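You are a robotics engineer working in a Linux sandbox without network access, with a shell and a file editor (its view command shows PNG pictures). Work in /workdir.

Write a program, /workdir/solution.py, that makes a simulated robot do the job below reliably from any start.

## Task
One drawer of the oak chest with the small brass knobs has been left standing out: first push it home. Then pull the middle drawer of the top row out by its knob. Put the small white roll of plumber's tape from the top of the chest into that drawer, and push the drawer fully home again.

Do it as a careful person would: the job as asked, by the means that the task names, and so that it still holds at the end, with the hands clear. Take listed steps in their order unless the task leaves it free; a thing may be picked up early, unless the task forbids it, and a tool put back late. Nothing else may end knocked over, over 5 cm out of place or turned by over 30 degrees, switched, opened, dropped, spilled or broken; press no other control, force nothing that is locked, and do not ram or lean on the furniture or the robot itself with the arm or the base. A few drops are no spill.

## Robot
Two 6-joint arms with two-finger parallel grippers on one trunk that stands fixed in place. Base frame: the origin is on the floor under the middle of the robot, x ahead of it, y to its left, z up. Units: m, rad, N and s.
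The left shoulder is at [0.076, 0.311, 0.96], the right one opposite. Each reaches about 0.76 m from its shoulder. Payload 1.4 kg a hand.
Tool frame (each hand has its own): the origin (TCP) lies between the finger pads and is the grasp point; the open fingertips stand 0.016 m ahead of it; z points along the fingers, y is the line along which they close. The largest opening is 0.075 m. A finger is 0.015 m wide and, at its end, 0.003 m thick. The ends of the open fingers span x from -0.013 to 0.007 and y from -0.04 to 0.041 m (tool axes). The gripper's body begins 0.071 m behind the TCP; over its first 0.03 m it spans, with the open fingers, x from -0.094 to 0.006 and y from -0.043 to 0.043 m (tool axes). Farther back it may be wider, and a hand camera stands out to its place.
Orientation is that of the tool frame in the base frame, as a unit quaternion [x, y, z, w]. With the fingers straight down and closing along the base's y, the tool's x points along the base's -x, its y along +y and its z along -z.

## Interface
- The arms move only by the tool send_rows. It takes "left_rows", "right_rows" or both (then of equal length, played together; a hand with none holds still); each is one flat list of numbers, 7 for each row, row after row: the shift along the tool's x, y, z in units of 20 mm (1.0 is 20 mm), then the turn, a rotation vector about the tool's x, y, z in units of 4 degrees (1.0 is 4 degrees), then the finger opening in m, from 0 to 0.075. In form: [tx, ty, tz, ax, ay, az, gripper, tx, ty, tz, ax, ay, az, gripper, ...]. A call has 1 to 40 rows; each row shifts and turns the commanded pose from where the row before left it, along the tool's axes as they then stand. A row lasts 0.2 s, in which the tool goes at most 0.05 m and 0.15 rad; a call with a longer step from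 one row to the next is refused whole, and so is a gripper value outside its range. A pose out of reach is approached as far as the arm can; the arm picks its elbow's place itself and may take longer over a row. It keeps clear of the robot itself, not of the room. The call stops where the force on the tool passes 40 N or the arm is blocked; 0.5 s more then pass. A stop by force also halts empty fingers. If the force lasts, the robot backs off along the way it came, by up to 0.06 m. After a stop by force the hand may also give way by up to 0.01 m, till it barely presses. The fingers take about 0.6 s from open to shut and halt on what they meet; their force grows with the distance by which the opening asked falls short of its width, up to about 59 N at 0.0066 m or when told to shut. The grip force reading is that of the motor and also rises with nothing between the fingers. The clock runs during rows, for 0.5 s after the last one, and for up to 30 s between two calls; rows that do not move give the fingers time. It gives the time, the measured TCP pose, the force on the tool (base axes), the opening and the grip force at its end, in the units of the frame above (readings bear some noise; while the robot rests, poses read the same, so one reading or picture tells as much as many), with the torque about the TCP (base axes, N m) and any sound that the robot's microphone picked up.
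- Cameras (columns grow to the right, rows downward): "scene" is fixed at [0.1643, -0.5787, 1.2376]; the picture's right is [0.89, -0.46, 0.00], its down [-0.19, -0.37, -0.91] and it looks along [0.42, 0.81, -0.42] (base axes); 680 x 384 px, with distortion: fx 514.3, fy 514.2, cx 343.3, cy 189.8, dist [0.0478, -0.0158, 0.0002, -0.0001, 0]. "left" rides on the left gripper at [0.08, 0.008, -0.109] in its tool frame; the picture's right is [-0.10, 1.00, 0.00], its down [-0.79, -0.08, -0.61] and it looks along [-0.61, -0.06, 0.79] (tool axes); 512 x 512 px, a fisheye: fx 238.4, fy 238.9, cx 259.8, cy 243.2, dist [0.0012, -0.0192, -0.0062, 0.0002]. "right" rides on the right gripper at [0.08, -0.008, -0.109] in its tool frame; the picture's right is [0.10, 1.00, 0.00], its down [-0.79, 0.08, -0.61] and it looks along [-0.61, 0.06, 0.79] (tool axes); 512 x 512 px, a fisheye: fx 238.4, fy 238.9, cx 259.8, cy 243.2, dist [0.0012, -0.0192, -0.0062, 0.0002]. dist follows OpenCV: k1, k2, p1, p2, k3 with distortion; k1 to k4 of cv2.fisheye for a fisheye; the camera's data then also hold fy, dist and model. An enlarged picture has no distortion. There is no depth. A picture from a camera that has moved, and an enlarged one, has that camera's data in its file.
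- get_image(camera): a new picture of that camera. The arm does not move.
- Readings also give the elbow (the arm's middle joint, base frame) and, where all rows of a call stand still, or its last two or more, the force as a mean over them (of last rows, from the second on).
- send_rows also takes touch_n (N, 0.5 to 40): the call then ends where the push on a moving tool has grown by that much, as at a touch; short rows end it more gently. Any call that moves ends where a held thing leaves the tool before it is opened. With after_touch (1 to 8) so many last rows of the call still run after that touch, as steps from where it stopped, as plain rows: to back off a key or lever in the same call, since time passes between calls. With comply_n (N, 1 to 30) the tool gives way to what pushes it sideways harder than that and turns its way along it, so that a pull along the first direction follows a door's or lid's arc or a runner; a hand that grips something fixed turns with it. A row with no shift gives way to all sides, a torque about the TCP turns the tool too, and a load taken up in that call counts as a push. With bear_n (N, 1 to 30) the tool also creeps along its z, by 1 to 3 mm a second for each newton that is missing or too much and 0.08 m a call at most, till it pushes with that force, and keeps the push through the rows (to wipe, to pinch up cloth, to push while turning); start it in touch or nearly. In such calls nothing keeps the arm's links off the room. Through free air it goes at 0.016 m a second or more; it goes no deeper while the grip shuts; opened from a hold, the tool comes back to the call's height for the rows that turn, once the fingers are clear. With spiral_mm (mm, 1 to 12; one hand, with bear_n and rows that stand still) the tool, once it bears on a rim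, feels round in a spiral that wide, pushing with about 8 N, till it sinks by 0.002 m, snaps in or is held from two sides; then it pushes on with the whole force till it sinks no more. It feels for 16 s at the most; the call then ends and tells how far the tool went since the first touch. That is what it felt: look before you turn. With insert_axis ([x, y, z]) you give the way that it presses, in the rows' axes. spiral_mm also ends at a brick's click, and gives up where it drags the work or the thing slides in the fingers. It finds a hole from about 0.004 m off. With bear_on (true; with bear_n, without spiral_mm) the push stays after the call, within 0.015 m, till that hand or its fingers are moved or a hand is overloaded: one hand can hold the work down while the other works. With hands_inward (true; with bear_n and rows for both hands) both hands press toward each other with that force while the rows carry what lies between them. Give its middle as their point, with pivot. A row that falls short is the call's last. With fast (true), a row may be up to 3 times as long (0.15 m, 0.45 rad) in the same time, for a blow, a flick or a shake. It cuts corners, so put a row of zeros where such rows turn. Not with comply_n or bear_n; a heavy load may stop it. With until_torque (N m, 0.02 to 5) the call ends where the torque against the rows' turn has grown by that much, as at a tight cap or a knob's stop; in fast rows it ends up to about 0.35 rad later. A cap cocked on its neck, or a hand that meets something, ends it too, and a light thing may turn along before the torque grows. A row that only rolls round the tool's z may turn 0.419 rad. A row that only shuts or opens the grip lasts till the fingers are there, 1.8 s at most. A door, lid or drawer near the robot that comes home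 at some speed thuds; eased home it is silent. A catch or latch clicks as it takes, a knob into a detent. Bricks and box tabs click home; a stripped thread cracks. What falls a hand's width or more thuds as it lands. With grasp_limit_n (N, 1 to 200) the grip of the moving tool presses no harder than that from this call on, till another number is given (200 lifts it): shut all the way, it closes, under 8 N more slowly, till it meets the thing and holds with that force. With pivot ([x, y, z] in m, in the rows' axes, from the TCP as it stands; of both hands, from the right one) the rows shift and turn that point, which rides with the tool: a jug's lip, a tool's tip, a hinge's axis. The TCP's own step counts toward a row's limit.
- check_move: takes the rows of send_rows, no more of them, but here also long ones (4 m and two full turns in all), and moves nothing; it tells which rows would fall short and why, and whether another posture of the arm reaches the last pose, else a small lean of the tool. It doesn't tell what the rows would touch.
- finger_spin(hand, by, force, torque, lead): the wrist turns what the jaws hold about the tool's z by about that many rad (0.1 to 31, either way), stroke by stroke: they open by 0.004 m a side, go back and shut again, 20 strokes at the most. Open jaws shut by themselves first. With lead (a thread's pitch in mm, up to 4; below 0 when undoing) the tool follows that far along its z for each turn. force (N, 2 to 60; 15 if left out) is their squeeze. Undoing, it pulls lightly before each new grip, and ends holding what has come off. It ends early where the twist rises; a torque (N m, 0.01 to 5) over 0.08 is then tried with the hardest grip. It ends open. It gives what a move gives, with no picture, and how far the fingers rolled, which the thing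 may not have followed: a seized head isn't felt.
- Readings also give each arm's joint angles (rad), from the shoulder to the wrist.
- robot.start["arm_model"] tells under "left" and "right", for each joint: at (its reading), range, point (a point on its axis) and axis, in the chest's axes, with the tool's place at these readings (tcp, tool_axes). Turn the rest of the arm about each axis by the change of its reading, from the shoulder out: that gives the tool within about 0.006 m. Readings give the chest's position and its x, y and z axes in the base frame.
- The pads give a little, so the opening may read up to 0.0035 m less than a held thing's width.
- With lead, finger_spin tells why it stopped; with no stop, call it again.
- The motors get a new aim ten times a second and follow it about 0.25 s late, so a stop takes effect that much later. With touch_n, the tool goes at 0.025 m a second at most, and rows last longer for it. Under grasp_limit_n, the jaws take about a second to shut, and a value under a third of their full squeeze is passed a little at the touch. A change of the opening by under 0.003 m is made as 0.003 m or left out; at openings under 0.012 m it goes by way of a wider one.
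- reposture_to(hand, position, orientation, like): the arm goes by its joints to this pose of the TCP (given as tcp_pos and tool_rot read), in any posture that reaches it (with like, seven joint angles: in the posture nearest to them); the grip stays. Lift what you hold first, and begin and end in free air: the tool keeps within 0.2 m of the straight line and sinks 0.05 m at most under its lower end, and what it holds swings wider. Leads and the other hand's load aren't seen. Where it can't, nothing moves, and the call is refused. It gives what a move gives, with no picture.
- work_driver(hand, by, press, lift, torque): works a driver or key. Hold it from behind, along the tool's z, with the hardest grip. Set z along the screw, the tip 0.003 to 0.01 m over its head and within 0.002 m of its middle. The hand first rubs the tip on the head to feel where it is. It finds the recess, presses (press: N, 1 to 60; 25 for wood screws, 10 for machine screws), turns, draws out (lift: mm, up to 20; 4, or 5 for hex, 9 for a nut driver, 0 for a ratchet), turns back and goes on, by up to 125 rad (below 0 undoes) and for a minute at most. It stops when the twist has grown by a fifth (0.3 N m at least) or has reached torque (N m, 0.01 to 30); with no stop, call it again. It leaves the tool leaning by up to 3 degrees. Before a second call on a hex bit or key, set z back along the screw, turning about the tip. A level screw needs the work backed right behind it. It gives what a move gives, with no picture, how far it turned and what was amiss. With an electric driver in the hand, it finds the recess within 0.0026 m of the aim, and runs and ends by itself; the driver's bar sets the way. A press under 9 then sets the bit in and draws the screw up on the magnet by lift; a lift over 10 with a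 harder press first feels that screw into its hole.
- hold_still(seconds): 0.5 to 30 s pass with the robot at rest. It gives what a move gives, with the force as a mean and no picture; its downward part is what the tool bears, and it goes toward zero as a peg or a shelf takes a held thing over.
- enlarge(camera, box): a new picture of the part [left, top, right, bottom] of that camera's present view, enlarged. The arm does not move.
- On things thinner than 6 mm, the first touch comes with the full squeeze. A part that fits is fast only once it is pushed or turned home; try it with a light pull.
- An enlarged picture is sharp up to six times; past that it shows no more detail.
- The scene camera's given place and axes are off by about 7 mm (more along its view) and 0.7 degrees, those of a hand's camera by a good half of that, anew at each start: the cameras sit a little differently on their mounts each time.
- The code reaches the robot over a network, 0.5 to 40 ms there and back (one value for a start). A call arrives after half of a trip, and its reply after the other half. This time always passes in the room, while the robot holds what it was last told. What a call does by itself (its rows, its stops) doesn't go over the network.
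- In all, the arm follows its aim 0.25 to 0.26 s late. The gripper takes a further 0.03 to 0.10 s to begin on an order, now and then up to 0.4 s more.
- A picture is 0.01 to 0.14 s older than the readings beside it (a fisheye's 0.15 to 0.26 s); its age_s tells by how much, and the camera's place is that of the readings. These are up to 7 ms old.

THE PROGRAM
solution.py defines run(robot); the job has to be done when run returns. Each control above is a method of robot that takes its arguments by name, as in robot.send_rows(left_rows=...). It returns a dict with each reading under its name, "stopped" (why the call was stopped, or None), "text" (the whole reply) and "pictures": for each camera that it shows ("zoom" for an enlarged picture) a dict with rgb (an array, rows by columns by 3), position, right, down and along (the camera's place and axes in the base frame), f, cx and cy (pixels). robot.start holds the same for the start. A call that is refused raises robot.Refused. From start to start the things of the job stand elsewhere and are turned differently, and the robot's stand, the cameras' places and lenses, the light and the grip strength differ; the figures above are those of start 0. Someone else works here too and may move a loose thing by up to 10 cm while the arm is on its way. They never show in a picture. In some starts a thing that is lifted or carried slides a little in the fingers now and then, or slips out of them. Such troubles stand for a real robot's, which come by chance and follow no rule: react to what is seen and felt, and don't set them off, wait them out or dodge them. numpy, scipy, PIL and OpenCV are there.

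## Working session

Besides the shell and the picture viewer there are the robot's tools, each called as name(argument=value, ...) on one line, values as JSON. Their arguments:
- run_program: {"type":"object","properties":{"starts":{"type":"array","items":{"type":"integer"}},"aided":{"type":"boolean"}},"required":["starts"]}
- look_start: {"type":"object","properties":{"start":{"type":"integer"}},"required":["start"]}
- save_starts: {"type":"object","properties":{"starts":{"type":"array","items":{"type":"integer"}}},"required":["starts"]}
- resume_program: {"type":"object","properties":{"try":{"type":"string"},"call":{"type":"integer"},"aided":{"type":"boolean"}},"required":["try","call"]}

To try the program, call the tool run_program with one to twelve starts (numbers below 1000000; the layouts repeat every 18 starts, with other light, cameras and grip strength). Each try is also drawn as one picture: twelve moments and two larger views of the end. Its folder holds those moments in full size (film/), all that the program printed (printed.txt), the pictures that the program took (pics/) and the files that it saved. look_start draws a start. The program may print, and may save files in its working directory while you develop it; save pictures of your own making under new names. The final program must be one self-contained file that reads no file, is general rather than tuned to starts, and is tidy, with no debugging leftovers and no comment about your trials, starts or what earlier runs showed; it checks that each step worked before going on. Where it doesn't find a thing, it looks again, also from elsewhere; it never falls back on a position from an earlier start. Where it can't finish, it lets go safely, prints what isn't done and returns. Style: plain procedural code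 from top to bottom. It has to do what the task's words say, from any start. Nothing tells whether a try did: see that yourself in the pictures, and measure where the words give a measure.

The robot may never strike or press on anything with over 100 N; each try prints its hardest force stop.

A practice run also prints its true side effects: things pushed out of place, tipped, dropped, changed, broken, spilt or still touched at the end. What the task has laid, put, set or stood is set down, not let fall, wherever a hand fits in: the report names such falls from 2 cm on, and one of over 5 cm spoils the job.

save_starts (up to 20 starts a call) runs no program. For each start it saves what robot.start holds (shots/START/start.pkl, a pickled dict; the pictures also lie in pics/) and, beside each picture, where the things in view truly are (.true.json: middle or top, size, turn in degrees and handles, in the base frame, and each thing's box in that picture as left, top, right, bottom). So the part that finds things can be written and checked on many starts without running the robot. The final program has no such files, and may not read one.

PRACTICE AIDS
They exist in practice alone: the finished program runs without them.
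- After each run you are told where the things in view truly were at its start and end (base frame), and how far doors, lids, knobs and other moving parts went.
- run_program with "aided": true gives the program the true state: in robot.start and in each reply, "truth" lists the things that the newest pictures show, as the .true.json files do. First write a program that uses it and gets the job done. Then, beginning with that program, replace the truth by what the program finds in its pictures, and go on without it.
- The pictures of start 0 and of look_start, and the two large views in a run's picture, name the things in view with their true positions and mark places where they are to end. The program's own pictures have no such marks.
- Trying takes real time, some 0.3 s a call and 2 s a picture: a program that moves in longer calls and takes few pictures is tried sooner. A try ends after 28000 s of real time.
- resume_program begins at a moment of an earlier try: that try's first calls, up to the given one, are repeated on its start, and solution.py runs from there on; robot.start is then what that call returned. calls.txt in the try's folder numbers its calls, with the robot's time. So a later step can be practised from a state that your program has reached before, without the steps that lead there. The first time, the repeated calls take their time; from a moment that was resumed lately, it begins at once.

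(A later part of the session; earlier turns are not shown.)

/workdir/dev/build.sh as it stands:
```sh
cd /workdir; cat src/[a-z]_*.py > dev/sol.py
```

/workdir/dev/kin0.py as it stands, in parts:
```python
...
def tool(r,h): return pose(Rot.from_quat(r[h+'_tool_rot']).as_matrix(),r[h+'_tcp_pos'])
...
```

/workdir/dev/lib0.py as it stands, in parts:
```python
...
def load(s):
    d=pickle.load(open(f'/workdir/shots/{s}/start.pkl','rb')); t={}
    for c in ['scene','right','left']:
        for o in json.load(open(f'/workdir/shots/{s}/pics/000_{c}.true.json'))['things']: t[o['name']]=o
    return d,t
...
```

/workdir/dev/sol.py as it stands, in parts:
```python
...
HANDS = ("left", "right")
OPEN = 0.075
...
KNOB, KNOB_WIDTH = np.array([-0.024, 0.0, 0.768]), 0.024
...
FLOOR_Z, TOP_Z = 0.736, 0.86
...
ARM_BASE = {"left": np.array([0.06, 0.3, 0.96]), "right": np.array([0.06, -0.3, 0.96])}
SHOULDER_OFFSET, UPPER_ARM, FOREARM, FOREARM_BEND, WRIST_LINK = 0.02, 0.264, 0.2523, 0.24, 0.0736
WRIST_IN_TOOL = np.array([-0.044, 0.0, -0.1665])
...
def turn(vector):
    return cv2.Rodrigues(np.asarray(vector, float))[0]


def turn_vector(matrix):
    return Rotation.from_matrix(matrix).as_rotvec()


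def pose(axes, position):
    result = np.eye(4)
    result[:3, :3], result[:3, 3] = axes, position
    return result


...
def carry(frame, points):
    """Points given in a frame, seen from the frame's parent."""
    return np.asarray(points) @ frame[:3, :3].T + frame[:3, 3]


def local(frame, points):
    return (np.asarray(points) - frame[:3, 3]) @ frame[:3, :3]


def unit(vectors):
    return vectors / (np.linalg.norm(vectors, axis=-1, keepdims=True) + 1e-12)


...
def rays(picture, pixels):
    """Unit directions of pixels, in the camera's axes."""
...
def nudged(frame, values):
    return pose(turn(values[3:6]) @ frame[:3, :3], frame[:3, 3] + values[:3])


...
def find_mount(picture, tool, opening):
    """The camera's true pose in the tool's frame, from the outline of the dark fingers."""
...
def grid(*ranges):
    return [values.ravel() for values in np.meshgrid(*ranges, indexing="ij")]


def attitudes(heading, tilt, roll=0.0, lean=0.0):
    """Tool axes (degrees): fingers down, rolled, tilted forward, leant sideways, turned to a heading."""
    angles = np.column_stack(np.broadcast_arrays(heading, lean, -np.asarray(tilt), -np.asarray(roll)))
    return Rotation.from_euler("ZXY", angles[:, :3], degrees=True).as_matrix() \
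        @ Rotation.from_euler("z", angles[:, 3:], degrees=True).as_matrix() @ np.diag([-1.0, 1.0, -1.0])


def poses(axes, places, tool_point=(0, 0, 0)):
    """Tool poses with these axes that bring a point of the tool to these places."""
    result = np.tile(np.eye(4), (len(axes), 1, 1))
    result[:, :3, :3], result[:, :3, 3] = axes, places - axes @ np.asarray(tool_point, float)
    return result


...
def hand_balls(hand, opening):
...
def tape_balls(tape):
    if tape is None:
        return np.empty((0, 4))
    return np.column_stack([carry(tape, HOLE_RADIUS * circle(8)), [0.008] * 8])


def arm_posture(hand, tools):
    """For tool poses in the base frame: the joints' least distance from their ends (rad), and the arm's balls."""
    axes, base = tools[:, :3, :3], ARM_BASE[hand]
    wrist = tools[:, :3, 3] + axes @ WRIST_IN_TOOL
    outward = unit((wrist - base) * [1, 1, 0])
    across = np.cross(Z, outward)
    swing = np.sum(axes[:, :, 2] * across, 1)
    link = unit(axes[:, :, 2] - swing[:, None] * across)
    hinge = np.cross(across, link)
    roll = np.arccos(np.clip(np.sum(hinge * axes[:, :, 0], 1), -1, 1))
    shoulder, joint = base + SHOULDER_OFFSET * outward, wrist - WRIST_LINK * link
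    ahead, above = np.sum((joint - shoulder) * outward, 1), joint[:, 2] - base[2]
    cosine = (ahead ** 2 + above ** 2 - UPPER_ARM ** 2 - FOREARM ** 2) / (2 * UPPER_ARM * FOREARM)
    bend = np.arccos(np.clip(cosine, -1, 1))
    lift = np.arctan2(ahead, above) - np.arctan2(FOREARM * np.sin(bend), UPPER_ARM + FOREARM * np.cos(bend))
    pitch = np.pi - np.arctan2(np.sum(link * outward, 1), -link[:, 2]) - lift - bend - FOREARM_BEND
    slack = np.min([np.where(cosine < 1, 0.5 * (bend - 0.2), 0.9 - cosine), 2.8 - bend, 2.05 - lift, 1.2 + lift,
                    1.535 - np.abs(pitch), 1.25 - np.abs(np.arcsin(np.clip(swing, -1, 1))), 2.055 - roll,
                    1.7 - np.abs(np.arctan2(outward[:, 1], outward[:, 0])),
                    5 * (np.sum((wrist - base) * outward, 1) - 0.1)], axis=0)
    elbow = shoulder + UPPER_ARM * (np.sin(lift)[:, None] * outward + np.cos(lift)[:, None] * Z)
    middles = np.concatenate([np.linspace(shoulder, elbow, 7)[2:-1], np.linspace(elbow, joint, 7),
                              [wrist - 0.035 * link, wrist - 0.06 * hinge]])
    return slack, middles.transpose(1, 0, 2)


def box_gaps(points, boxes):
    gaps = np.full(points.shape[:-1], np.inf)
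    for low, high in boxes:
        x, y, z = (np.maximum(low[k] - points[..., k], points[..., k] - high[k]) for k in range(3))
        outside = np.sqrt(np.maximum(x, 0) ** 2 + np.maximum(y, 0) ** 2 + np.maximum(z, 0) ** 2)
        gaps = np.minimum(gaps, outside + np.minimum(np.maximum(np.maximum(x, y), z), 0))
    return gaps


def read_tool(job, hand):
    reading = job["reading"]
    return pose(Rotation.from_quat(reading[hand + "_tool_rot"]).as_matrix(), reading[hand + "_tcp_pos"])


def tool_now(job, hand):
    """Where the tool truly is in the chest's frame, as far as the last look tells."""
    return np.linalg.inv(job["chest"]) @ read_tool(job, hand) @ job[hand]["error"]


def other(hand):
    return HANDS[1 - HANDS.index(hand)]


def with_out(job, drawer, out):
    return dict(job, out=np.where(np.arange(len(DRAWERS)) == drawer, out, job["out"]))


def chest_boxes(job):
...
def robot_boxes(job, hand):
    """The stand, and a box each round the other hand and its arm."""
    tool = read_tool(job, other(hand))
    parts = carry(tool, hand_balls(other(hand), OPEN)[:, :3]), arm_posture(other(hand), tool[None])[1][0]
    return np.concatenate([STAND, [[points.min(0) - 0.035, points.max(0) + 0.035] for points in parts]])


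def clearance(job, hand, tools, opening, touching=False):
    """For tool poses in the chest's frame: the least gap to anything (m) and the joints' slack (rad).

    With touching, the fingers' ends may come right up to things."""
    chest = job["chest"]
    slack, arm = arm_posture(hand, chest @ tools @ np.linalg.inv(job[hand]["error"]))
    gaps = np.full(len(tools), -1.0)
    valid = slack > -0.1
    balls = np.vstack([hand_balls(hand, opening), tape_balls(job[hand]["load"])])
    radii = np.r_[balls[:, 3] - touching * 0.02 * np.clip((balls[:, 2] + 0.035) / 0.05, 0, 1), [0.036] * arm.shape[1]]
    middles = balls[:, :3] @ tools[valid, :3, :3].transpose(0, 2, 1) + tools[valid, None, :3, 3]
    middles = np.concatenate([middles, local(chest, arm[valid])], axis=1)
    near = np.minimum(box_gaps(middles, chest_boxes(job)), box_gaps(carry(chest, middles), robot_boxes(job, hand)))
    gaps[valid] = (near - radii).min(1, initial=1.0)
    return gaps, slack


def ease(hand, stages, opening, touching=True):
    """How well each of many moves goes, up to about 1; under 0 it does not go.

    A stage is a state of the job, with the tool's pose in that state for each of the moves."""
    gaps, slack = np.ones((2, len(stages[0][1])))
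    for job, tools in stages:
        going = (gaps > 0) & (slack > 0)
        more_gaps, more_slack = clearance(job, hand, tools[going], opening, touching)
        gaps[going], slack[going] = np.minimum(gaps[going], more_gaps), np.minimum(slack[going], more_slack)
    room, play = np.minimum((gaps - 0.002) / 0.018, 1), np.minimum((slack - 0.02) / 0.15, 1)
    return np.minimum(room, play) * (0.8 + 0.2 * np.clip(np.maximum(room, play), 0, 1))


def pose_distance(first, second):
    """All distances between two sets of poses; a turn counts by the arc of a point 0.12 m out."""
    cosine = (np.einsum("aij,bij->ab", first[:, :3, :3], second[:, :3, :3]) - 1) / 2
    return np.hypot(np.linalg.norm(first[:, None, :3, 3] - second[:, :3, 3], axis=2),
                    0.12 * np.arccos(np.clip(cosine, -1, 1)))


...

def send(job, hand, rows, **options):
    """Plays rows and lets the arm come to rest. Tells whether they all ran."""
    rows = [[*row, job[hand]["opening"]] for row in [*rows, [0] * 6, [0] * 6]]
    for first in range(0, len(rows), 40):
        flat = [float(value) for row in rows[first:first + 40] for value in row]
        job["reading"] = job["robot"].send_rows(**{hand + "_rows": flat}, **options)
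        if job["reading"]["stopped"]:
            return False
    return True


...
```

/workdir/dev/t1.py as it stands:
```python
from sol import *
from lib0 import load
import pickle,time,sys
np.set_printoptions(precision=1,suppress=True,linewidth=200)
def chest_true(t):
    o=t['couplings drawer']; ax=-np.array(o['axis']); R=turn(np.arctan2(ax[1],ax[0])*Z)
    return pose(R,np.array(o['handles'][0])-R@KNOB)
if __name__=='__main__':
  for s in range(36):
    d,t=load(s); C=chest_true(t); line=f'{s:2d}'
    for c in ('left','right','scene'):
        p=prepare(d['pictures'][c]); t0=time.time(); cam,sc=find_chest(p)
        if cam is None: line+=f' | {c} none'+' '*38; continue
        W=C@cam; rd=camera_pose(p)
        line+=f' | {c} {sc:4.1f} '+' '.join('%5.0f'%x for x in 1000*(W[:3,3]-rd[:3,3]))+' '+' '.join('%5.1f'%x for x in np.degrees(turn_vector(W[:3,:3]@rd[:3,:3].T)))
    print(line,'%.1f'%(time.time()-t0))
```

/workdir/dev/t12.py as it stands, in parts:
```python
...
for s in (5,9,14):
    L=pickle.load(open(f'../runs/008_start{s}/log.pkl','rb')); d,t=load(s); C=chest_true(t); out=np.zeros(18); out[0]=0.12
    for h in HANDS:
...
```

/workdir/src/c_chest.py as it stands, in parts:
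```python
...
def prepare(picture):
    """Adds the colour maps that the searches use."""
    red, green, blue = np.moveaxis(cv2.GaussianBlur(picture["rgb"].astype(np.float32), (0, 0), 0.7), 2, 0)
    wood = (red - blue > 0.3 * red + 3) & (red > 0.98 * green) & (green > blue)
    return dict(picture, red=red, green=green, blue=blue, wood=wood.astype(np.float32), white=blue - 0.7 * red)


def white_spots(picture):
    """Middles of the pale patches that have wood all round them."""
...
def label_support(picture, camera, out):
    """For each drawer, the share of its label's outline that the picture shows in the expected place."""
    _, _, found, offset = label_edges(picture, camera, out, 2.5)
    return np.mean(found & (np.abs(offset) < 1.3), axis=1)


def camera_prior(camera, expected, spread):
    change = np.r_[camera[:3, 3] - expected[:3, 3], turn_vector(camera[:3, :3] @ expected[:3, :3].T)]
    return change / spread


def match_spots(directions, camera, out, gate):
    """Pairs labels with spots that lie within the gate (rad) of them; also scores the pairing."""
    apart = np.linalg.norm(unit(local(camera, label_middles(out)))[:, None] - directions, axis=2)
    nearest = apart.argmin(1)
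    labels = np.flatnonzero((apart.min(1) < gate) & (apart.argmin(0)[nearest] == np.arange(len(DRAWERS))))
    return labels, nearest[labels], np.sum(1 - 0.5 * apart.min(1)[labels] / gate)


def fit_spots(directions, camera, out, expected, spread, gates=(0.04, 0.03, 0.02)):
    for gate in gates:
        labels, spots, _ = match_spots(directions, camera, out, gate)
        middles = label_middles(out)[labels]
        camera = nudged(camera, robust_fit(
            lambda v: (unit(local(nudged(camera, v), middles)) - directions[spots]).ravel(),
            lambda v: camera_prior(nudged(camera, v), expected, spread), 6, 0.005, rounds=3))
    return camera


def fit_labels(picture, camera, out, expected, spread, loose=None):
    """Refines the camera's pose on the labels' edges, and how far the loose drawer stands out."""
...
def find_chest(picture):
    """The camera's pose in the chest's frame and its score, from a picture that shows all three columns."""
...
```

```bash
cd /workdir && python - <<'E'
s=open('src/e_plan.py').read()
i=s.index('def arm_posture('); j=s.index('def box_gaps')
s=s[:i]+'''def arm_posture(hand, tools):
    """For tool poses in the base frame: the joints' least distance from their ends (rad), their places and axes."""
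    axes, base = tools[:, :3, :3], ARM_BASE[hand]
    wrist = tools[:, :3, 3] + axes @ WRIST_IN_TOOL
    outward = unit((wrist - base) * [1, 1, 0])
    across = np.cross(Z, outward)
    swing = np.sum(axes[:, :, 2] * across, 1)
    link = unit(axes[:, :, 2] - swing[:, None] * across)
    hinge = np.cross(across, link)
    roll = np.arccos(np.clip(np.sum(hinge * axes[:, :, 0], 1), -1, 1))
    shoulder, joint = base + SHOULDER_OFFSET * outward, wrist - WRIST_LINK * link
    ahead, above = np.sum((joint - shoulder) * outward, 1), joint[:, 2] - base[2]
    cosine = (ahead ** 2 + above ** 2 - UPPER_ARM ** 2 - FOREARM ** 2) / (2 * UPPER_ARM * FOREARM)
    bend = np.arccos(np.clip(cosine, -1, 1))
    lift = np.arctan2(ahead, above) - np.arctan2(FOREARM * np.sin(bend), UPPER_ARM + FOREARM * np.cos(bend))
    pitch = np.pi - np.arctan2(np.sum(link * outward, 1), -link[:, 2]) - lift - bend - FOREARM_BEND
    slack = np.min([np.where(cosine < 1, 0.5 * (bend - 0.2), 0.9 - cosine), 2.8 - bend, 2.05 - lift, 1.2 + lift,
                    1.535 - np.abs(pitch), 1.25 - np.abs(np.arcsin(np.clip(swing, -1, 1))), 2.055 - roll,
                    1.7 - np.abs(np.arctan2(outward[:, 1], outward[:, 0])),
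                    5 * (np.sum((wrist - base) * outward, 1) - 0.1)], axis=0)
    elbow = shoulder + UPPER_ARM * (np.sin(lift)[:, None] * outward + np.cos(lift)[:, None] * Z)
    return slack, np.stack(np.broadcast_arrays(base, shoulder, elbow, joint, wrist, wrist), 1), \\
        np.stack(np.broadcast_arrays(Z, across, across, across, hinge, axes[:, :, 2]), 1)


def arm_balls(places, axes):
    _, shoulder, elbow, joint, wrist, _ = places.transpose(1, 0, 2)
    return np.concatenate([np.linspace(shoulder, elbow, 7)[2:-1], np.linspace(elbow, joint, 7),
                           [(joint + wrist) / 2, wrist - 0.06 * axes[:, 4]]]).transpose(1, 0, 2)


'''+s[j:]
s=s.replace('''    parts = carry(tool, hand_balls(other(hand), OPEN)[:, :3]), arm_posture(other(hand), tool[None])[1][0]
''','''    parts = carry(tool, hand_balls(other(hand), OPEN)[:, :3]), arm_balls(*arm_posture(other(hand), tool[None])[1:])[0]
''')
i=s.index('    chest = job["chest"]\n    slack, arm'); j=s.index('def ease(')
s=s[:i]+'''    reads = job["chest"] @ tools @ np.linalg.inv(job[hand]["error"])
    slack, places, axes = arm_posture(hand, reads)
    gaps, valid = np.full(len(tools), -1.0), slack > -0.1
    arm, balls = arm_balls(places[valid], axes[valid]), np.vstack([hand_balls(hand, opening), tape_balls(job[hand]["load"])])
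    radii = np.r_[balls[:, 3] - touching * 0.02 * np.clip((balls[:, 2] + 0.035) / 0.05, 0, 1), [0.036] * arm.shape[1]]
    truly, as_read = (balls[:, :3] @ frames[valid, :3, :3].transpose(0, 2, 1) + frames[valid, None, :3, 3]
                      for frames in (tools, reads))
    near = np.minimum(box_gaps(np.hstack([truly, local(job["chest"], arm)]), chest_boxes(job)),
                      box_gaps(np.hstack([as_read, arm]), robot_boxes(job, hand)))
    gaps[valid] = (near - radii).min(1, initial=1.0)
    return gaps, slack


'''+s[j:]
open('src/e_plan.py','w').write(s)
s=open('src/f_move.py').read()
s=s.replace('''**options)
        if job''','''**options)
        register(job)
        if job''')
s='''

# ---------------------------------------------------------------- knowing where the hands are

def error_slopes(hand, tool):
    """How a tool shifts and turns with a usual offset of each joint, of the arm's base and of the tool itself."""
    _, places, axes = (values[0] for values in arm_posture(hand, tool[None]))
    slopes = np.block([[np.cross(axes, tool[:3, 3] - places).T, np.eye(3), tool[:3, :3]], [axes.T, np.zeros((3, 6))]])
    return slopes * np.repeat([0.012, 0.025, 0.08, 0.003, 0.002], [3, 2, 1, 3, 3])


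def register(job):
    """Fits the chest's place and the arms' offsets to all looks so far; those from near the present pose count most."""
    unknowns = {"left": np.s_[3:15], "right": np.s_[15:27]}
    for _ in range(2):
        slopes, misses = [np.diag([1e-3] * 3 + [1] * 24)], [np.zeros(27)]
        for hand, read, seen in job["looks"]:
            truly, slope = job["chest"] @ seen, np.zeros((6, 27))
            slope[:3, :3], slope[5, 2] = -np.column_stack([X, Y, np.cross(Z, (truly - job["chest"])[:3, 3])]), -1
            slope[:, unknowns[hand]] = error_slopes(hand, read)
            away = pose_distance(read[None], read_tool(job, hand)[None]).item()
            spread = min(0.0004 + 0.02 * away, 0.002) * np.repeat([1, 4], 3)
            slopes.append(slope / spread[:, None])
            misses.append(pose_miss(truly, read, spread))
        values = np.linalg.lstsq(np.vstack(slopes), np.concatenate(misses), rcond=None)[0]
        job["chest"] = nudged(job["chest"], np.r_[values[:2], 0, 0, 0, values[2]])
    for hand in HANDS:
        read = read_tool(job, hand)
        job[hand]["error"] = np.linalg.inv(read) @ nudged(read, error_slopes(hand, read) @ values[unknowns[hand]])


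def place_camera(job, hand, picture, loose=None):
    """The pose of a hand's camera in the chest's frame; the labels that it shows correct the hand's place."""
    expected, spread = tool_now(job, hand) @ job[hand]["mount"], np.repeat([0.003, 0.01], 3)
    out = job["out"] if loose is None else with_out(job, loose, -10.0)["out"]
    found, _ = find_chest(picture)
    guesses = [expected, fit_spots(rays(picture, white_spots(picture)), expected, out, expected, spread), found]
    best, most = expected, 0.0
    for guess in guesses:
        if guess is not None and np.linalg.norm((guess - expected)[:3, 3]) < 0.04:
            camera, _ = fit_labels(picture, guess, out, expected, spread)
            support = label_support(picture, camera, out)
            if support[support > 0.6].sum() > most:
                best, most = camera, support[support > 0.6].sum()
    if most > 0.85:
        job["looks"].append((hand, read_tool(job, hand), best @ np.linalg.inv(job[hand]["mount"])))
        register(job)
    return best


def look(job, hand, loose=None):
    picture = prepare(job["robot"].get_image(camera=hand)["pictures"][hand])
    return picture, place_camera(job, hand, picture, loose)
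'''+s
open('src/f_move.py','w').write(s)
s=open('src/c_chest.py').read()
i=s.index('def camera_prior'); j=s.index('def match_spots')
s=(s[:i]+s[j:]).replace('camera_prior','pose_miss').replace("for gate in gates:","for gate in (0.04, 0.03, 0.02):").replace(", gates=(0.04, 0.03, 0.02))",")")
open('src/c_chest.py','w').write(s)
open('src/b_geom.py','a').write('''

def pose_miss(frame, expected, spread):
    return np.r_[frame[:3, 3] - expected[:3, 3], turn_vector(frame[:3, :3] @ expected[:3, :3].T)] / spread
''')
E
sh dev/build.sh; cd dev; cat > t14.py <<'E'
from sol import *
import pickle, kin0,time
from lib0 import load
from t1 import chest_true
np.set_printoptions(precision=1,suppress=True,linewidth=200)
for s in (5,9,14):
    L=pickle.load(open(f'../runs/008_start{s}/log.pkl','rb')); d,t=load(s); C=chest_true(t)
    job=dict(reading=L[0][1],out=np.zeros(18),looks=[]); job['out'][0]=0.12
    for h,r,p in L[:2]:
        p=prepare(p); job[h]=dict(mount=find_mount(p,read_tool(job,h),OPEN)); seen=find_chest(p)[0]@np.linalg.inv(job[h]['mount'])
        job['looks'].append((h,read_tool(job,h),seen)); c=read_tool(job,h)@np.linalg.inv(seen); job['chest']=pose(turn(turn_vector(c[:3,:3])*Z),c[:3,3]*[1,1,0])
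    register(job); print('chest',pose_miss(job['chest'],C,np.repeat([1e-3,0.01745],3))); A=[]; t0=time.time()
    for h,r,p in L[2:]:
        job['reading']=r; register(job); pre=tool_now(job,h); p=prepare(p); cam=place_camera(job,h,p); sup=label_support(p,cam,job['out'])
        m=pose_miss(cam@np.linalg.inv(job[h]['mount']),pre,np.repeat([1e-3,0.01745],3)); m2=pose_miss(cam@np.linalg.inv(job[h]['mount']),tool_now(job,h),np.repeat([1e-3,0.01745],3))
        A.append('%d:%.1f/%.1f(%.1f)'%((sup>0.6).sum(),np.linalg.norm(m[:3]),np.linalg.norm(m[3:]),np.linalg.norm(m2[:3])))
    print(' '.join(A[:22]));print(' '.join(A[22:])); print('chest',pose_miss(job['chest'],C,np.repeat([1e-3,0.01745],3)),(time.time()-t0)/44)
E
python t14.py
```

```text
chest [ -5.9 -10.1   0.    0.    0.   -2.8]
1:2.5/0.9(2.5) 0:0.0/0.0(0.0) 16:10.7/1.3(0.1) 12:5.3/0.4(0.2) 13:1.8/0.7(0.1) 8:1.9/0.3(0.1) 16:1.8/0.4(0.4) 2:2.8/0.1(0.1) 13:4.8/0.8(0.3) 7:2.1/0.3(0.2) 0:0.0/0.0(0.0) 7:0.9/0.5(0.1) 1:2.3/0.4(0.4) 10:1.3/0.0(0.3) 11:3.6/1.1(0.5) 2:2.9/0.7(0.3) 0:0.0/0.0(0.0) 13:4.0/0.6(0.7) 8:3.3/0.5(0.6) 14:2.3/0.5(0.5) 12:1.3/0.6(0.3) 7:2.1/0.3(0.6)
13:7.2/1.2(0.1) 15:3.4/0.6(0.2) 6:5.1/0.7(0.2) 13:2.1/0.3(0.1) 17:2.8/0.2(0.3) 16:3.0/0.2(0.3) 5:2.2/0.2(0.2) 15:2.5/0.5(0.2) 6:1.5/0.6(0.3) 6:1.1/0.5(0.1) 2:2.0/0.3(0.3) 11:1.9/0.3(0.2) 10:3.1/0.2(0.4) 4:3.1/0.5(0.7) 8:1.2/0.2(0.3) 11:1.0/0.2(0.2) 12:1.9/0.3(0.5) 14:1.6/0.2(0.4) 7:1.3/0.2(0.4) 18:0.9/0.2(0.3) 1:3.0/0.4(0.8) 16:1.8/0.3(0.8)
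chest [-3.2 -7.1  0.   0.   0.  -1. ] 0.4309423999352889
chest [1.3 1.5 0.  0.  0.  0.8]
4:4.6/0.3(0.1) 5:6.7/1.8(0.0) 15:2.0/0.5(0.2) 12:1.5/0.7(0.1) 13:2.6/0.4(0.2) 11:1.5/0.4(0.2) 16:1.2/0.3(0.3) 3:2.1/0.5(0.1) 15:3.1/0.5(0.4) 9:1.6/0.5(0.2) 1:2.0/0.2(2.0) 9:1.3/0.3(0.3) 2:1.9/0.3(0.5) 12:0.4/0.2(0.1) 8:1.7/0.3(0.5) 2:2.3/0.7(0.3) 1:2.2/0.2(2.2) 11:4.4/0.3(0.9) 8:1.4/0.2(0.3) 13:1.4/0.2(0.4) 12:1.0/0.4(0.2) 6:1.6/0.3(0.5)
10:7.1/1.2(0.2) 15:3.8/0.7(0.3) 6:2.3/0.8(0.2) 13:4.0/0.5(0.3) 16:3.0/0.5(0.4) 17:2.4/0.3(0.4) 4:2.3/0.2(0.4) 14:3.0/0.6(0.2) 6:1.4/0.4(0.3) 6:0.7/0.5(0.2) 1:1.6/0.2(0.3) 11:3.4/0.9(0.8) 7:2.3/0.7(0.3) 3:5.0/1.0(1.2) 5:2.8/0.2(0.6) 9:2.2/0.3(0.6) 13:2.5/0.5(0.7) 13:2.5/0.7(0.8) 7:2.8/0.3(0.6) 17:2.4/0.3(0.7) 1:2.6/0.3(2.6) 16:2.1/0.5(0.9)
chest [0.6 5.  0.  0.  0.  0.6] 0.4571926268664273
chest [ 5.6 11.5  0.   0.   0.   2.1]
3:1.0/1.4(0.1) 5:6.2/1.5(0.1) 15:1.8/0.3(0.1) 12:1.9/0.3(0.2) 13:2.1/0.6(0.2) 10:1.7/0.3(0.2) 14:2.6/0.8(0.2) 16:1.8/0.3(0.4) 4:1.8/0.3(0.2) 9:2.1/0.2(0.3) 1:2.6/0.3(2.6) 7:1.1/0.3(0.2) 2:1.8/0.3(0.3) 2:1.9/0.3(0.4) 12:0.9/0.3(0.3) 1:1.4/0.2(0.2) 9:3.3/0.9(0.9) 3:3.9/0.7(0.6) 12:2.5/0.6(0.7) 1:1.8/0.2(1.8) 10:4.3/0.7(1.2) 9:0.8/0.2(0.3)
16:4.0/0.5(0.1) 10:9.2/0.9(0.4) 17:3.3/0.3(0.3) 6:1.8/0.8(0.2) 13:3.6/0.5(0.2) 17:2.9/0.8(0.5) 17:2.3/0.4(0.4) 3:2.5/0.2(0.3) 14:3.1/0.8(0.3) 6:2.4/0.6(0.5) 15:4.2/0.6(0.9) 6:0.7/0.4(0.2) 1:2.4/0.4(0.6) 11:2.2/0.5(0.6) 15:1.8/0.4(0.4) 7:2.9/0.5(0.5) 6:6.1/0.7(1.7) 3:5.8/0.8(1.7) 5:2.3/0.4(0.5) 8:1.7/0.2(0.4) 1:4.3/0.7(0.9) 10:1.4/0.4(0.5)
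chest [ 3.9 11.7  0.   0.   0.   1. ] 0.4262677322734486
```

```bash
cd /workdir/dev && cat > mk.py <<'E'
from sol import *
from lib0 import load
from t1 import chest_true
def mk(s,parked=True):
    d,t=load(s); C=chest_true(t); r=dict(d)
    if parked:
        for h in HANDS:
            side=np.sign(ARM_BASE[h][1]); T=poses(attitudes([30*side],15),ARM_BASE[h]+[0.22,0.17*side,0.07])[0]
            r[h+'_tcp_pos']=T[:3,3]; r[h+'_tool_rot']=Rotation.from_matrix(T[:3,:3]).as_quat()
    tape=local(C,t['thread tape']['centre']); tape[2]=TOP_Z
    return dict(chest=C,reading=r,out=np.zeros(18),busy='left',left=dict(error=np.eye(4),load=None,opening=OPEN),right=dict(error=np.eye(4),load=None,opening=OPEN)),tape
E
cat > t15.py <<'E'
from mk import *
np.set_printoptions(precision=0,suppress=True,linewidth=250)
for s in (1,10):
  job,tape=mk(s)
  for h in HANDS:
    S=np.arange(-120,121,15.);Tl=np.arange(20,171,10.)
    sp,ti=grid(S,Tl); ax=attitudes(0,ti,0,sp)
    ok=np.ones(len(ax),bool); far=np.zeros(len(ax))-0.001; anyfar=far.copy()
    for o in np.arange(0,0.191,0.005):
        job['out'][1]=o; g,sl=clearance(job,h,poses(ax,KNOB-(o+0.002)*X),0.04,True); k=(g>0.006)&(sl>0.05); ok&=k; far[ok]=o; anyfar[k]=o
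    i=far.argmax(); j=anyfar.argmax(); print(s,h,far[i],sp[i],ti[i],'any',anyfar[j],sp[j],ti[j])
    if s==1: print(np.c_[S,1000*far.reshape(len(S),-1),S,1000*anyfar.reshape(len(S),-1)])
E
python t15.py
```

```text
1 left 0.12 -30.0 50.0 any 0.12 -30.0 50.0
[[-120.   -1.   -1.   -1.   -1.   -1.   -1.   -1.   -1.   -1.   -1.   -1.   -1.   -1.   -1.   -1.   -1. -120.   -1.   -1.   -1.   -1.   -1.   -1.   -1.   -1.   -1.   -1.   -1.   -1.   -1.   -1.   -1.   -1.]
 [-105.   -1.   -1.   -1.   -1.   -1.   -1.   -1.   -1.   -1.   -1.   -1.   -1.   -1.   -1.   -1.   -1. -105.   -1.   -1.   -1.   -1.   -1.   -1.   -1.   -1.   -1.   -1.   -1.   -1.   -1.   -1.   -1.   -1.]
 [ -90.   -1.   -1.   -1.   -1.   -1.   -1.   -1.   -1.   -1.   -1.   -1.   -1.   -1.   -1.   -1.   -1.  -90.   -1.   -1.   -1.   -1.   -1.   -1.   -1.   -1.   -1.   -1.   -1.   -1.   -1.   -1.   -1.   -1.]
 [ -75.   -1.   -1.   -1.    0.   -1.   -1.   -1.   -1.   -1.   -1.   -1.   -1.   -1.   -1.   -1.   -1.  -75.   -1.   -1.   -1.    0.   -1.   -1.   -1.   -1.   -1.   -1.   -1.   -1.   -1.   -1.   -1.   -1.]
 [ -60.   -1.   -1.   -1.   80.   55.   35.   20.   -1.   -1.   -1.   -1.   -1.   -1.   -1.   -1.   -1.  -60.   -1.   -1.   -1.   80.   55.   35.   20.   -1.   -1.   -1.   -1.   -1.   -1.   -1.   -1.   -1.]
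 [ -45.   -1.   -1.   -1.  110.   65.   40.   20.   -1.   -1.   -1.   -1.   -1.   -1.   -1.   -1.   -1.  -45.   -1.   -1.   -1.  110.   65.   40.   20.   -1.   -1.   -1.   -1.   -1.   -1.   -1.   -1.   -1.]
 [ -30.   -1.   -1.   -1.  120.   90.   55.   30.    5.   -1.   -1.   -1.   -1.   -1.   -1.   -1.   -1.  -30.   -1.   -1.   -1.  120.   90.   55.   30.    5.   -1.   -1.   -1.   -1.   -1.   -1.   -1.   -1.]
 [ -15.   -1.   -1.   -1.  115.  100.   70.   30.   10.   -1.   -1.   -1.   -1.   -1.   -1.   -1.   -1.  -15.   -1.   -1.   -1.  115.  100.   70.   30.   10.   -1.   -1.   -1.   -1.   -1.   -1.   -1.   -1.]
 [   0.   -1.   -1.   -1.  110.  105.   70.   35.   10.   -1.   -1.   -1.   -1.   -1.   -1.   -1.   -1.    0.   -1.   -1.   95.  110.  105.   70.   35.   10.   -1.   -1.   -1.   -1.   -1.   -1.   -1.   -1.]
 [  15.   -1.   -1.   -1.  105.  100.   70.   35.   10.   -1.   -1.   -1.   -1.   -1.   -1.   -1.   -1.   15.   -1.   -1.   -1.  105.  100.   70.   35.   10.   -1.   -1.   -1.   -1.   -1.   -1.   -1.   -1.]
 [  30.   -1.   -1.   -1.  100.   90.   35.   10.    5.   -1.   -1.   -1.   -1.   -1.   -1.   -1.   -1.   30.   -1.   -1.   -1.  100.   90.   35.   10.    5.   -1.   -1.   -1.   -1.   -1.   -1.   -1.   -1.]
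 [  45.   -1.   -1.   -1.   -1.   -1.   -1.   -1.    5.   -1.   -1.   -1.   -1.   -1.   -1.   -1.   -1.   45.   -1.   -1.   -1.   -1.   -1.   -1.   -1.    5.   -1.   -1.   -1.   -1.   -1.   -1.   -1.   -1.]
 [  60.   -1.   -1.   -1.   -1.   -1.   -1.   -1.    0.   -1.   -1.   -1.   -1.   -1.   -1.   -1.   -1.   60.   -1.   -1.   -1.   -1.   -1.   -1.   -1.    0.   -1.   -1.   -1.   -1.   -1.   -1.   -1.   -1.]
 [  75.   -1.   -1.   -1.   -1.   -1.   -1.   -1.    0.   -1.   -1.   -1.   -1.   -1.   -1.   -1.   -1.   75.   -1.   -1.   -1.   -1.   -1.   -1.   -1.    0.   -1.   -1.   -1.   -1.   -1.   -1.   -1.   -1.]
 [  90.   -1.   -1.   -1.   -1.   -1.   -1.   -1.   -1.   -1.   -1.   -1.   -1.   -1.   -1.   -1.   -1.   90.   -1.   -1.   -1.   -1.   -1.   -1.   -1.   -1.   -1.   -1.   -1.   -1.   -1.   -1.   -1.   -1.]
 [ 105.   -1.   -1.   -1.   -1.   -1.   -1.   -1.   -1.   -1.    0.    5.   20.   20.   -1.   -1.   -1.  105.   -1.   -1.   -1.   -1.   -1.   -1.   -1.   -1.   -1.    0.    5.   20.   20.   25.   45.   75.]
 [ 120.   -1.   -1.   -1.   -1.   -1.   -1.   -1.   -1.   -1.    0.   15.   25.   40.   -1.   -1.   -1.  120.   -1.   -1.   -1.   -1.   -1.   -1.   -1.   -1.   -1.    0.   15.   25.   40.   60.   -1.   -1.]]
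1 right 0.12 30.0 50.0 any 0.12 30.0 50.0
[[-120.   -1.   -1.   -1.   -1.   -1.   -1.   -1.   -1.   -1.   -1.   -1.   -1.   -1.   -1.   -1.   -1. -120.   -1.   -1.   -1.   -1.   -1.   -1.   -1.   -1.   -1.   -1.   -1.   -1.   -1.   -1.   -1.   -1.]
 [-105.   -1.   -1.   -1.   -1.   -1.   -1.   -1.   -1.   -1.   -1.   -1.   -1.   -1.   -1.   -1.   -1. -105.   -1.   -1.   -1.   -1.   -1.   -1.   -1.   -1.   -1.   -1.   -1.   -1.   -1.   -1.   -1.   -1.]
 [ -90.   -1.   -1.   -1.   -1.   -1.   -1.   -1.   -1.   -1.   -1.   -1.   -1.   -1.   -1.   -1.   -1.  -90.   -1.   -1.   -1.   -1.   -1.   -1.   -1.   -1.   -1.   -1.   -1.   -1.   -1.   -1.   -1.   -1.]
 [ -75.   -1.   -1.   -1.   -1.   -1.   -1.   -1.   -1.   -1.   -1.   -1.   -1.   -1.   -1.   -1.   -1.  -75.   -1.   -1.   -1.   -1.   -1.   -1.   -1.   -1.   -1.   -1.   -1.   -1.   -1.   -1.   -1.   -1.]
 [ -60.   -1.   -1.   -1.   -1.   -1.   15.   -1.   -1.   -1.   -1.   -1.   -1.   -1.   -1.   -1.   -1.  -60.   -1.   -1.   -1.   -1.   -1.   15.   -1.   -1.   -1.   -1.   -1.   -1.   -1.   -1.   -1.   -1.]
 [ -45.   -1.   -1.   -1.  100.   90.   45.   -1.   -1.   -1.   -1.   -1.   -1.   -1.   -1.   -1.   -1.  -45.   -1.   -1.   -1.  100.   90.   45.   -1.   -1.   -1.   -1.   -1.   -1.   -1.   -1.   -1.   -1.]
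 [ -30.   -1.   -1.   -1.  100.   90.   60.   -1.   -1.   -1.   -1.   -1.   -1.   -1.   -1.   -1.   -1.  -30.   -1.   -1.   -1.  100.   90.   60.   -1.   -1.   -1.   -1.   -1.   -1.   -1.   -1.   -1.   -1.]
 [ -15.   -1.   -1.   -1.  105.  100.   60.   -1.   -1.   -1.   -1.   -1.   -1.   -1.   -1.   -1.   -1.  -15.   -1.   -1.   -1.  105.  100.   60.   -1.   -1.   -1.   -1.   -1.   -1.   -1.   -1.   -1.   -1.]
 [   0.   -1.   -1.   -1.  110.  105.   55.   -1.   -1.   -1.   -1.   -1.   -1.   -1.   -1.   -1.   -1.    0.   -1.   -1.   95.  110.  105.   55.   -1.   -1.   -1.   -1.   -1.   -1.   -1.   -1.   -1.   -1.]
 [  15.   -1.   -1.   -1.  115.  100.   35.   -1.   -1.   -1.   -1.   -1.   -1.   -1.   -1.   -1.   -1.   15.   -1.   -1.   -1.  115.  100.   35.   -1.   -1.   -1.   -1.   -1.   -1.   -1.   -1.   -1.   -1.]
 [  30.   -1.   -1.   -1.  120.   70.   -1.   -1.   -1.   -1.   -1.   -1.   -1.   -1.   -1.   -1.   -1.   30.   -1.   -1.   -1.  120.   70.   -1.   -1.   -1.   -1.   -1.   -1.   -1.   -1.   -1.   -1.   -1.]
 [  45.   -1.   -1.   -1.   60.   -1.   -1.   -1.   -1.   -1.   -1.   -1.   -1.   -1.   -1.   -1.   -1.   45.   -1.   -1.   -1.   60.   -1.   -1.   -1.   -1.   -1.   -1.   -1.   -1.   -1.   -1.   -1.   -1.]
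 [  60.   -1.   -1.   -1.   -1.   -1.   -1.   -1.   -1.   -1.   -1.   -1.   -1.   -1.   -1.   -1.   -1.   60.   -1.   -1.   -1.   -1.   -1.   -1.   -1.   -1.   -1.   -1.   -1.   -1.   -1.   -1.   -1.   -1.]
 [  75.   -1.   -1.   -1.   -1.   -1.   -1.   -1.   -1.   -1.   -1.   -1.   -1.   -1.   -1.   -1.   -1.   75.   -1.   -1.   -1.   -1.   -1.   -1.   -1.   -1.   -1.   -1.   -1.   -1.   -1.   -1.   -1.   -1.]
 [  90.   -1.   -1.   -1.   -1.   -1.   -1.   -1.   -1.   -1.   -1.   -1.   -1.   -1.   -1.   -1.   -1.   90.   -1.   -1.   -1.   -1.   -1.   -1.   -1.   -1.   -1.   -1.   -1.   -1.   -1.   -1.   -1.   -1.]
 [ 105.   -1.   -1.   -1.   -1.   -1.   -1.   -1.   -1.   -1.   -1.   -1.   -1.   -1.   -1.   -1.   -1.  105.   -1.   -1.   -1.   -1.   -1.   -1.   -1.   -1.   -1.   -1.   -1.   -1.   75.   -1.   -1.   -1.]
 [ 120.   -1.   -1.   -1.   -1.   -1.   -1.   -1.   -1.   -1.   -1.   -1.   -1.   -1.   -1.   -1.   -1.  120.   -1.   -1.   -1.   -1.   -1.   -1.   -1.   -1.   -1.   -1.   -1.   -1.   -1.   95.   -1.   -1.]]
10 left 0.17 -30.0 50.0 any 0.17 -30.0 50.0
10 right 0.17 30.0 50.0 any 0.17 30.0 50.0
```

```bash
cd /workdir/dev && cat > t15.py <<'E'
from mk import *
np.set_printoptions(precision=0,suppress=True,linewidth=250)
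for s in (1,):
  job,tape=mk(s)
  for h in HANDS:
    he,ti,sp=grid(np.arange(-180,180,10.),np.arange(-20,81,5.),np.arange(-45,46,15.)); ax=attitudes(he,ti,0,sp); sk=np.degrees(np.arcsin(np.abs(ax[:,0,1])))
    k=sk<46; he,ti,sp,ax,sk=[v[k] for v in (he,ti,sp,ax,sk)]
    for o0 in (0,0.08,0.1):
        ok=np.ones(len(ax),bool); far=np.zeros(len(ax))-0.001
        for o in np.arange(o0,0.191,0.005):
            job['out'][1]=o; g,sl=clearance(job,h,poses(ax[ok],KNOB-(o+0.002)*X),0.04,True); ok[ok]=(g>0.006)&(sl>0.05); far[ok]=o
        for lim in (1,11,21,31,46):
            i=np.argmax(np.where(sk<lim,far,-1)); print(s,h,o0,lim,'far %.3f'%far[i],he[i],ti[i],sp[i])
E
python t15.py
```

```text
1 left 0 1 far 0.120 0.0 50.0 -30.0
1 left 0 11 far 0.130 -170.0 -20.0 0.0
1 left 0 21 far 0.145 -160.0 -5.0 0.0
1 left 0 31 far 0.145 -160.0 -5.0 0.0
1 left 0 46 far 0.155 -40.0 55.0 0.0
1 left 0.08 1 far 0.135 -180.0 -15.0 45.0
1 left 0.08 11 far 0.160 -170.0 5.0 0.0
1 left 0.08 21 far 0.160 -170.0 5.0 0.0
1 left 0.08 31 far 0.160 -170.0 5.0 0.0
1 left 0.08 46 far 0.160 -170.0 5.0 0.0
1 left 0.1 1 far 0.145 -180.0 -10.0 -15.0
1 left 0.1 11 far 0.160 -170.0 5.0 0.0
1 left 0.1 21 far 0.160 -170.0 5.0 0.0
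1 left 0.1 31 far 0.160 -170.0 5.0 0.0
1 left 0.1 46 far 0.160 -170.0 5.0 0.0
1 right 0 1 far 0.120 0.0 50.0 30.0
1 right 0 11 far 0.125 -10.0 55.0 -30.0
1 right 0 21 far 0.135 20.0 55.0 15.0
1 right 0 31 far 0.145 150.0 -20.0 30.0
1 right 0 46 far 0.155 40.0 55.0 0.0
1 right 0.08 1 far 0.120 0.0 50.0 30.0
1 right 0.08 11 far 0.155 170.0 -5.0 45.0
1 right 0.08 21 far 0.155 170.0 -5.0 45.0
1 right 0.08 31 far 0.155 170.0 -5.0 45.0
1 right 0.08 46 far 0.155 40.0 55.0 0.0
1 right 0.1 1 far 0.120 0.0 50.0 30.0
1 right 0.1 11 far 0.155 170.0 -5.0 45.0
1 right 0.1 21 far 0.155 170.0 -5.0 45.0
1 right 0.1 31 far 0.155 170.0 -5.0 45.0
1 right 0.1 46 far 0.155 40.0 55.0 0.0/workdir/dev/t15.py:6: RuntimeWarning: invalid value encountered in arcsin
  he,ti,sp=grid(np.arange(-180,180,10.),np.arange(-20,81,5.),np.arange(-45,46,15.)); ax=attitudes(he,ti,0,sp); sk=np.degrees(np.arcsin(np.abs(ax[:,0,1])))
```

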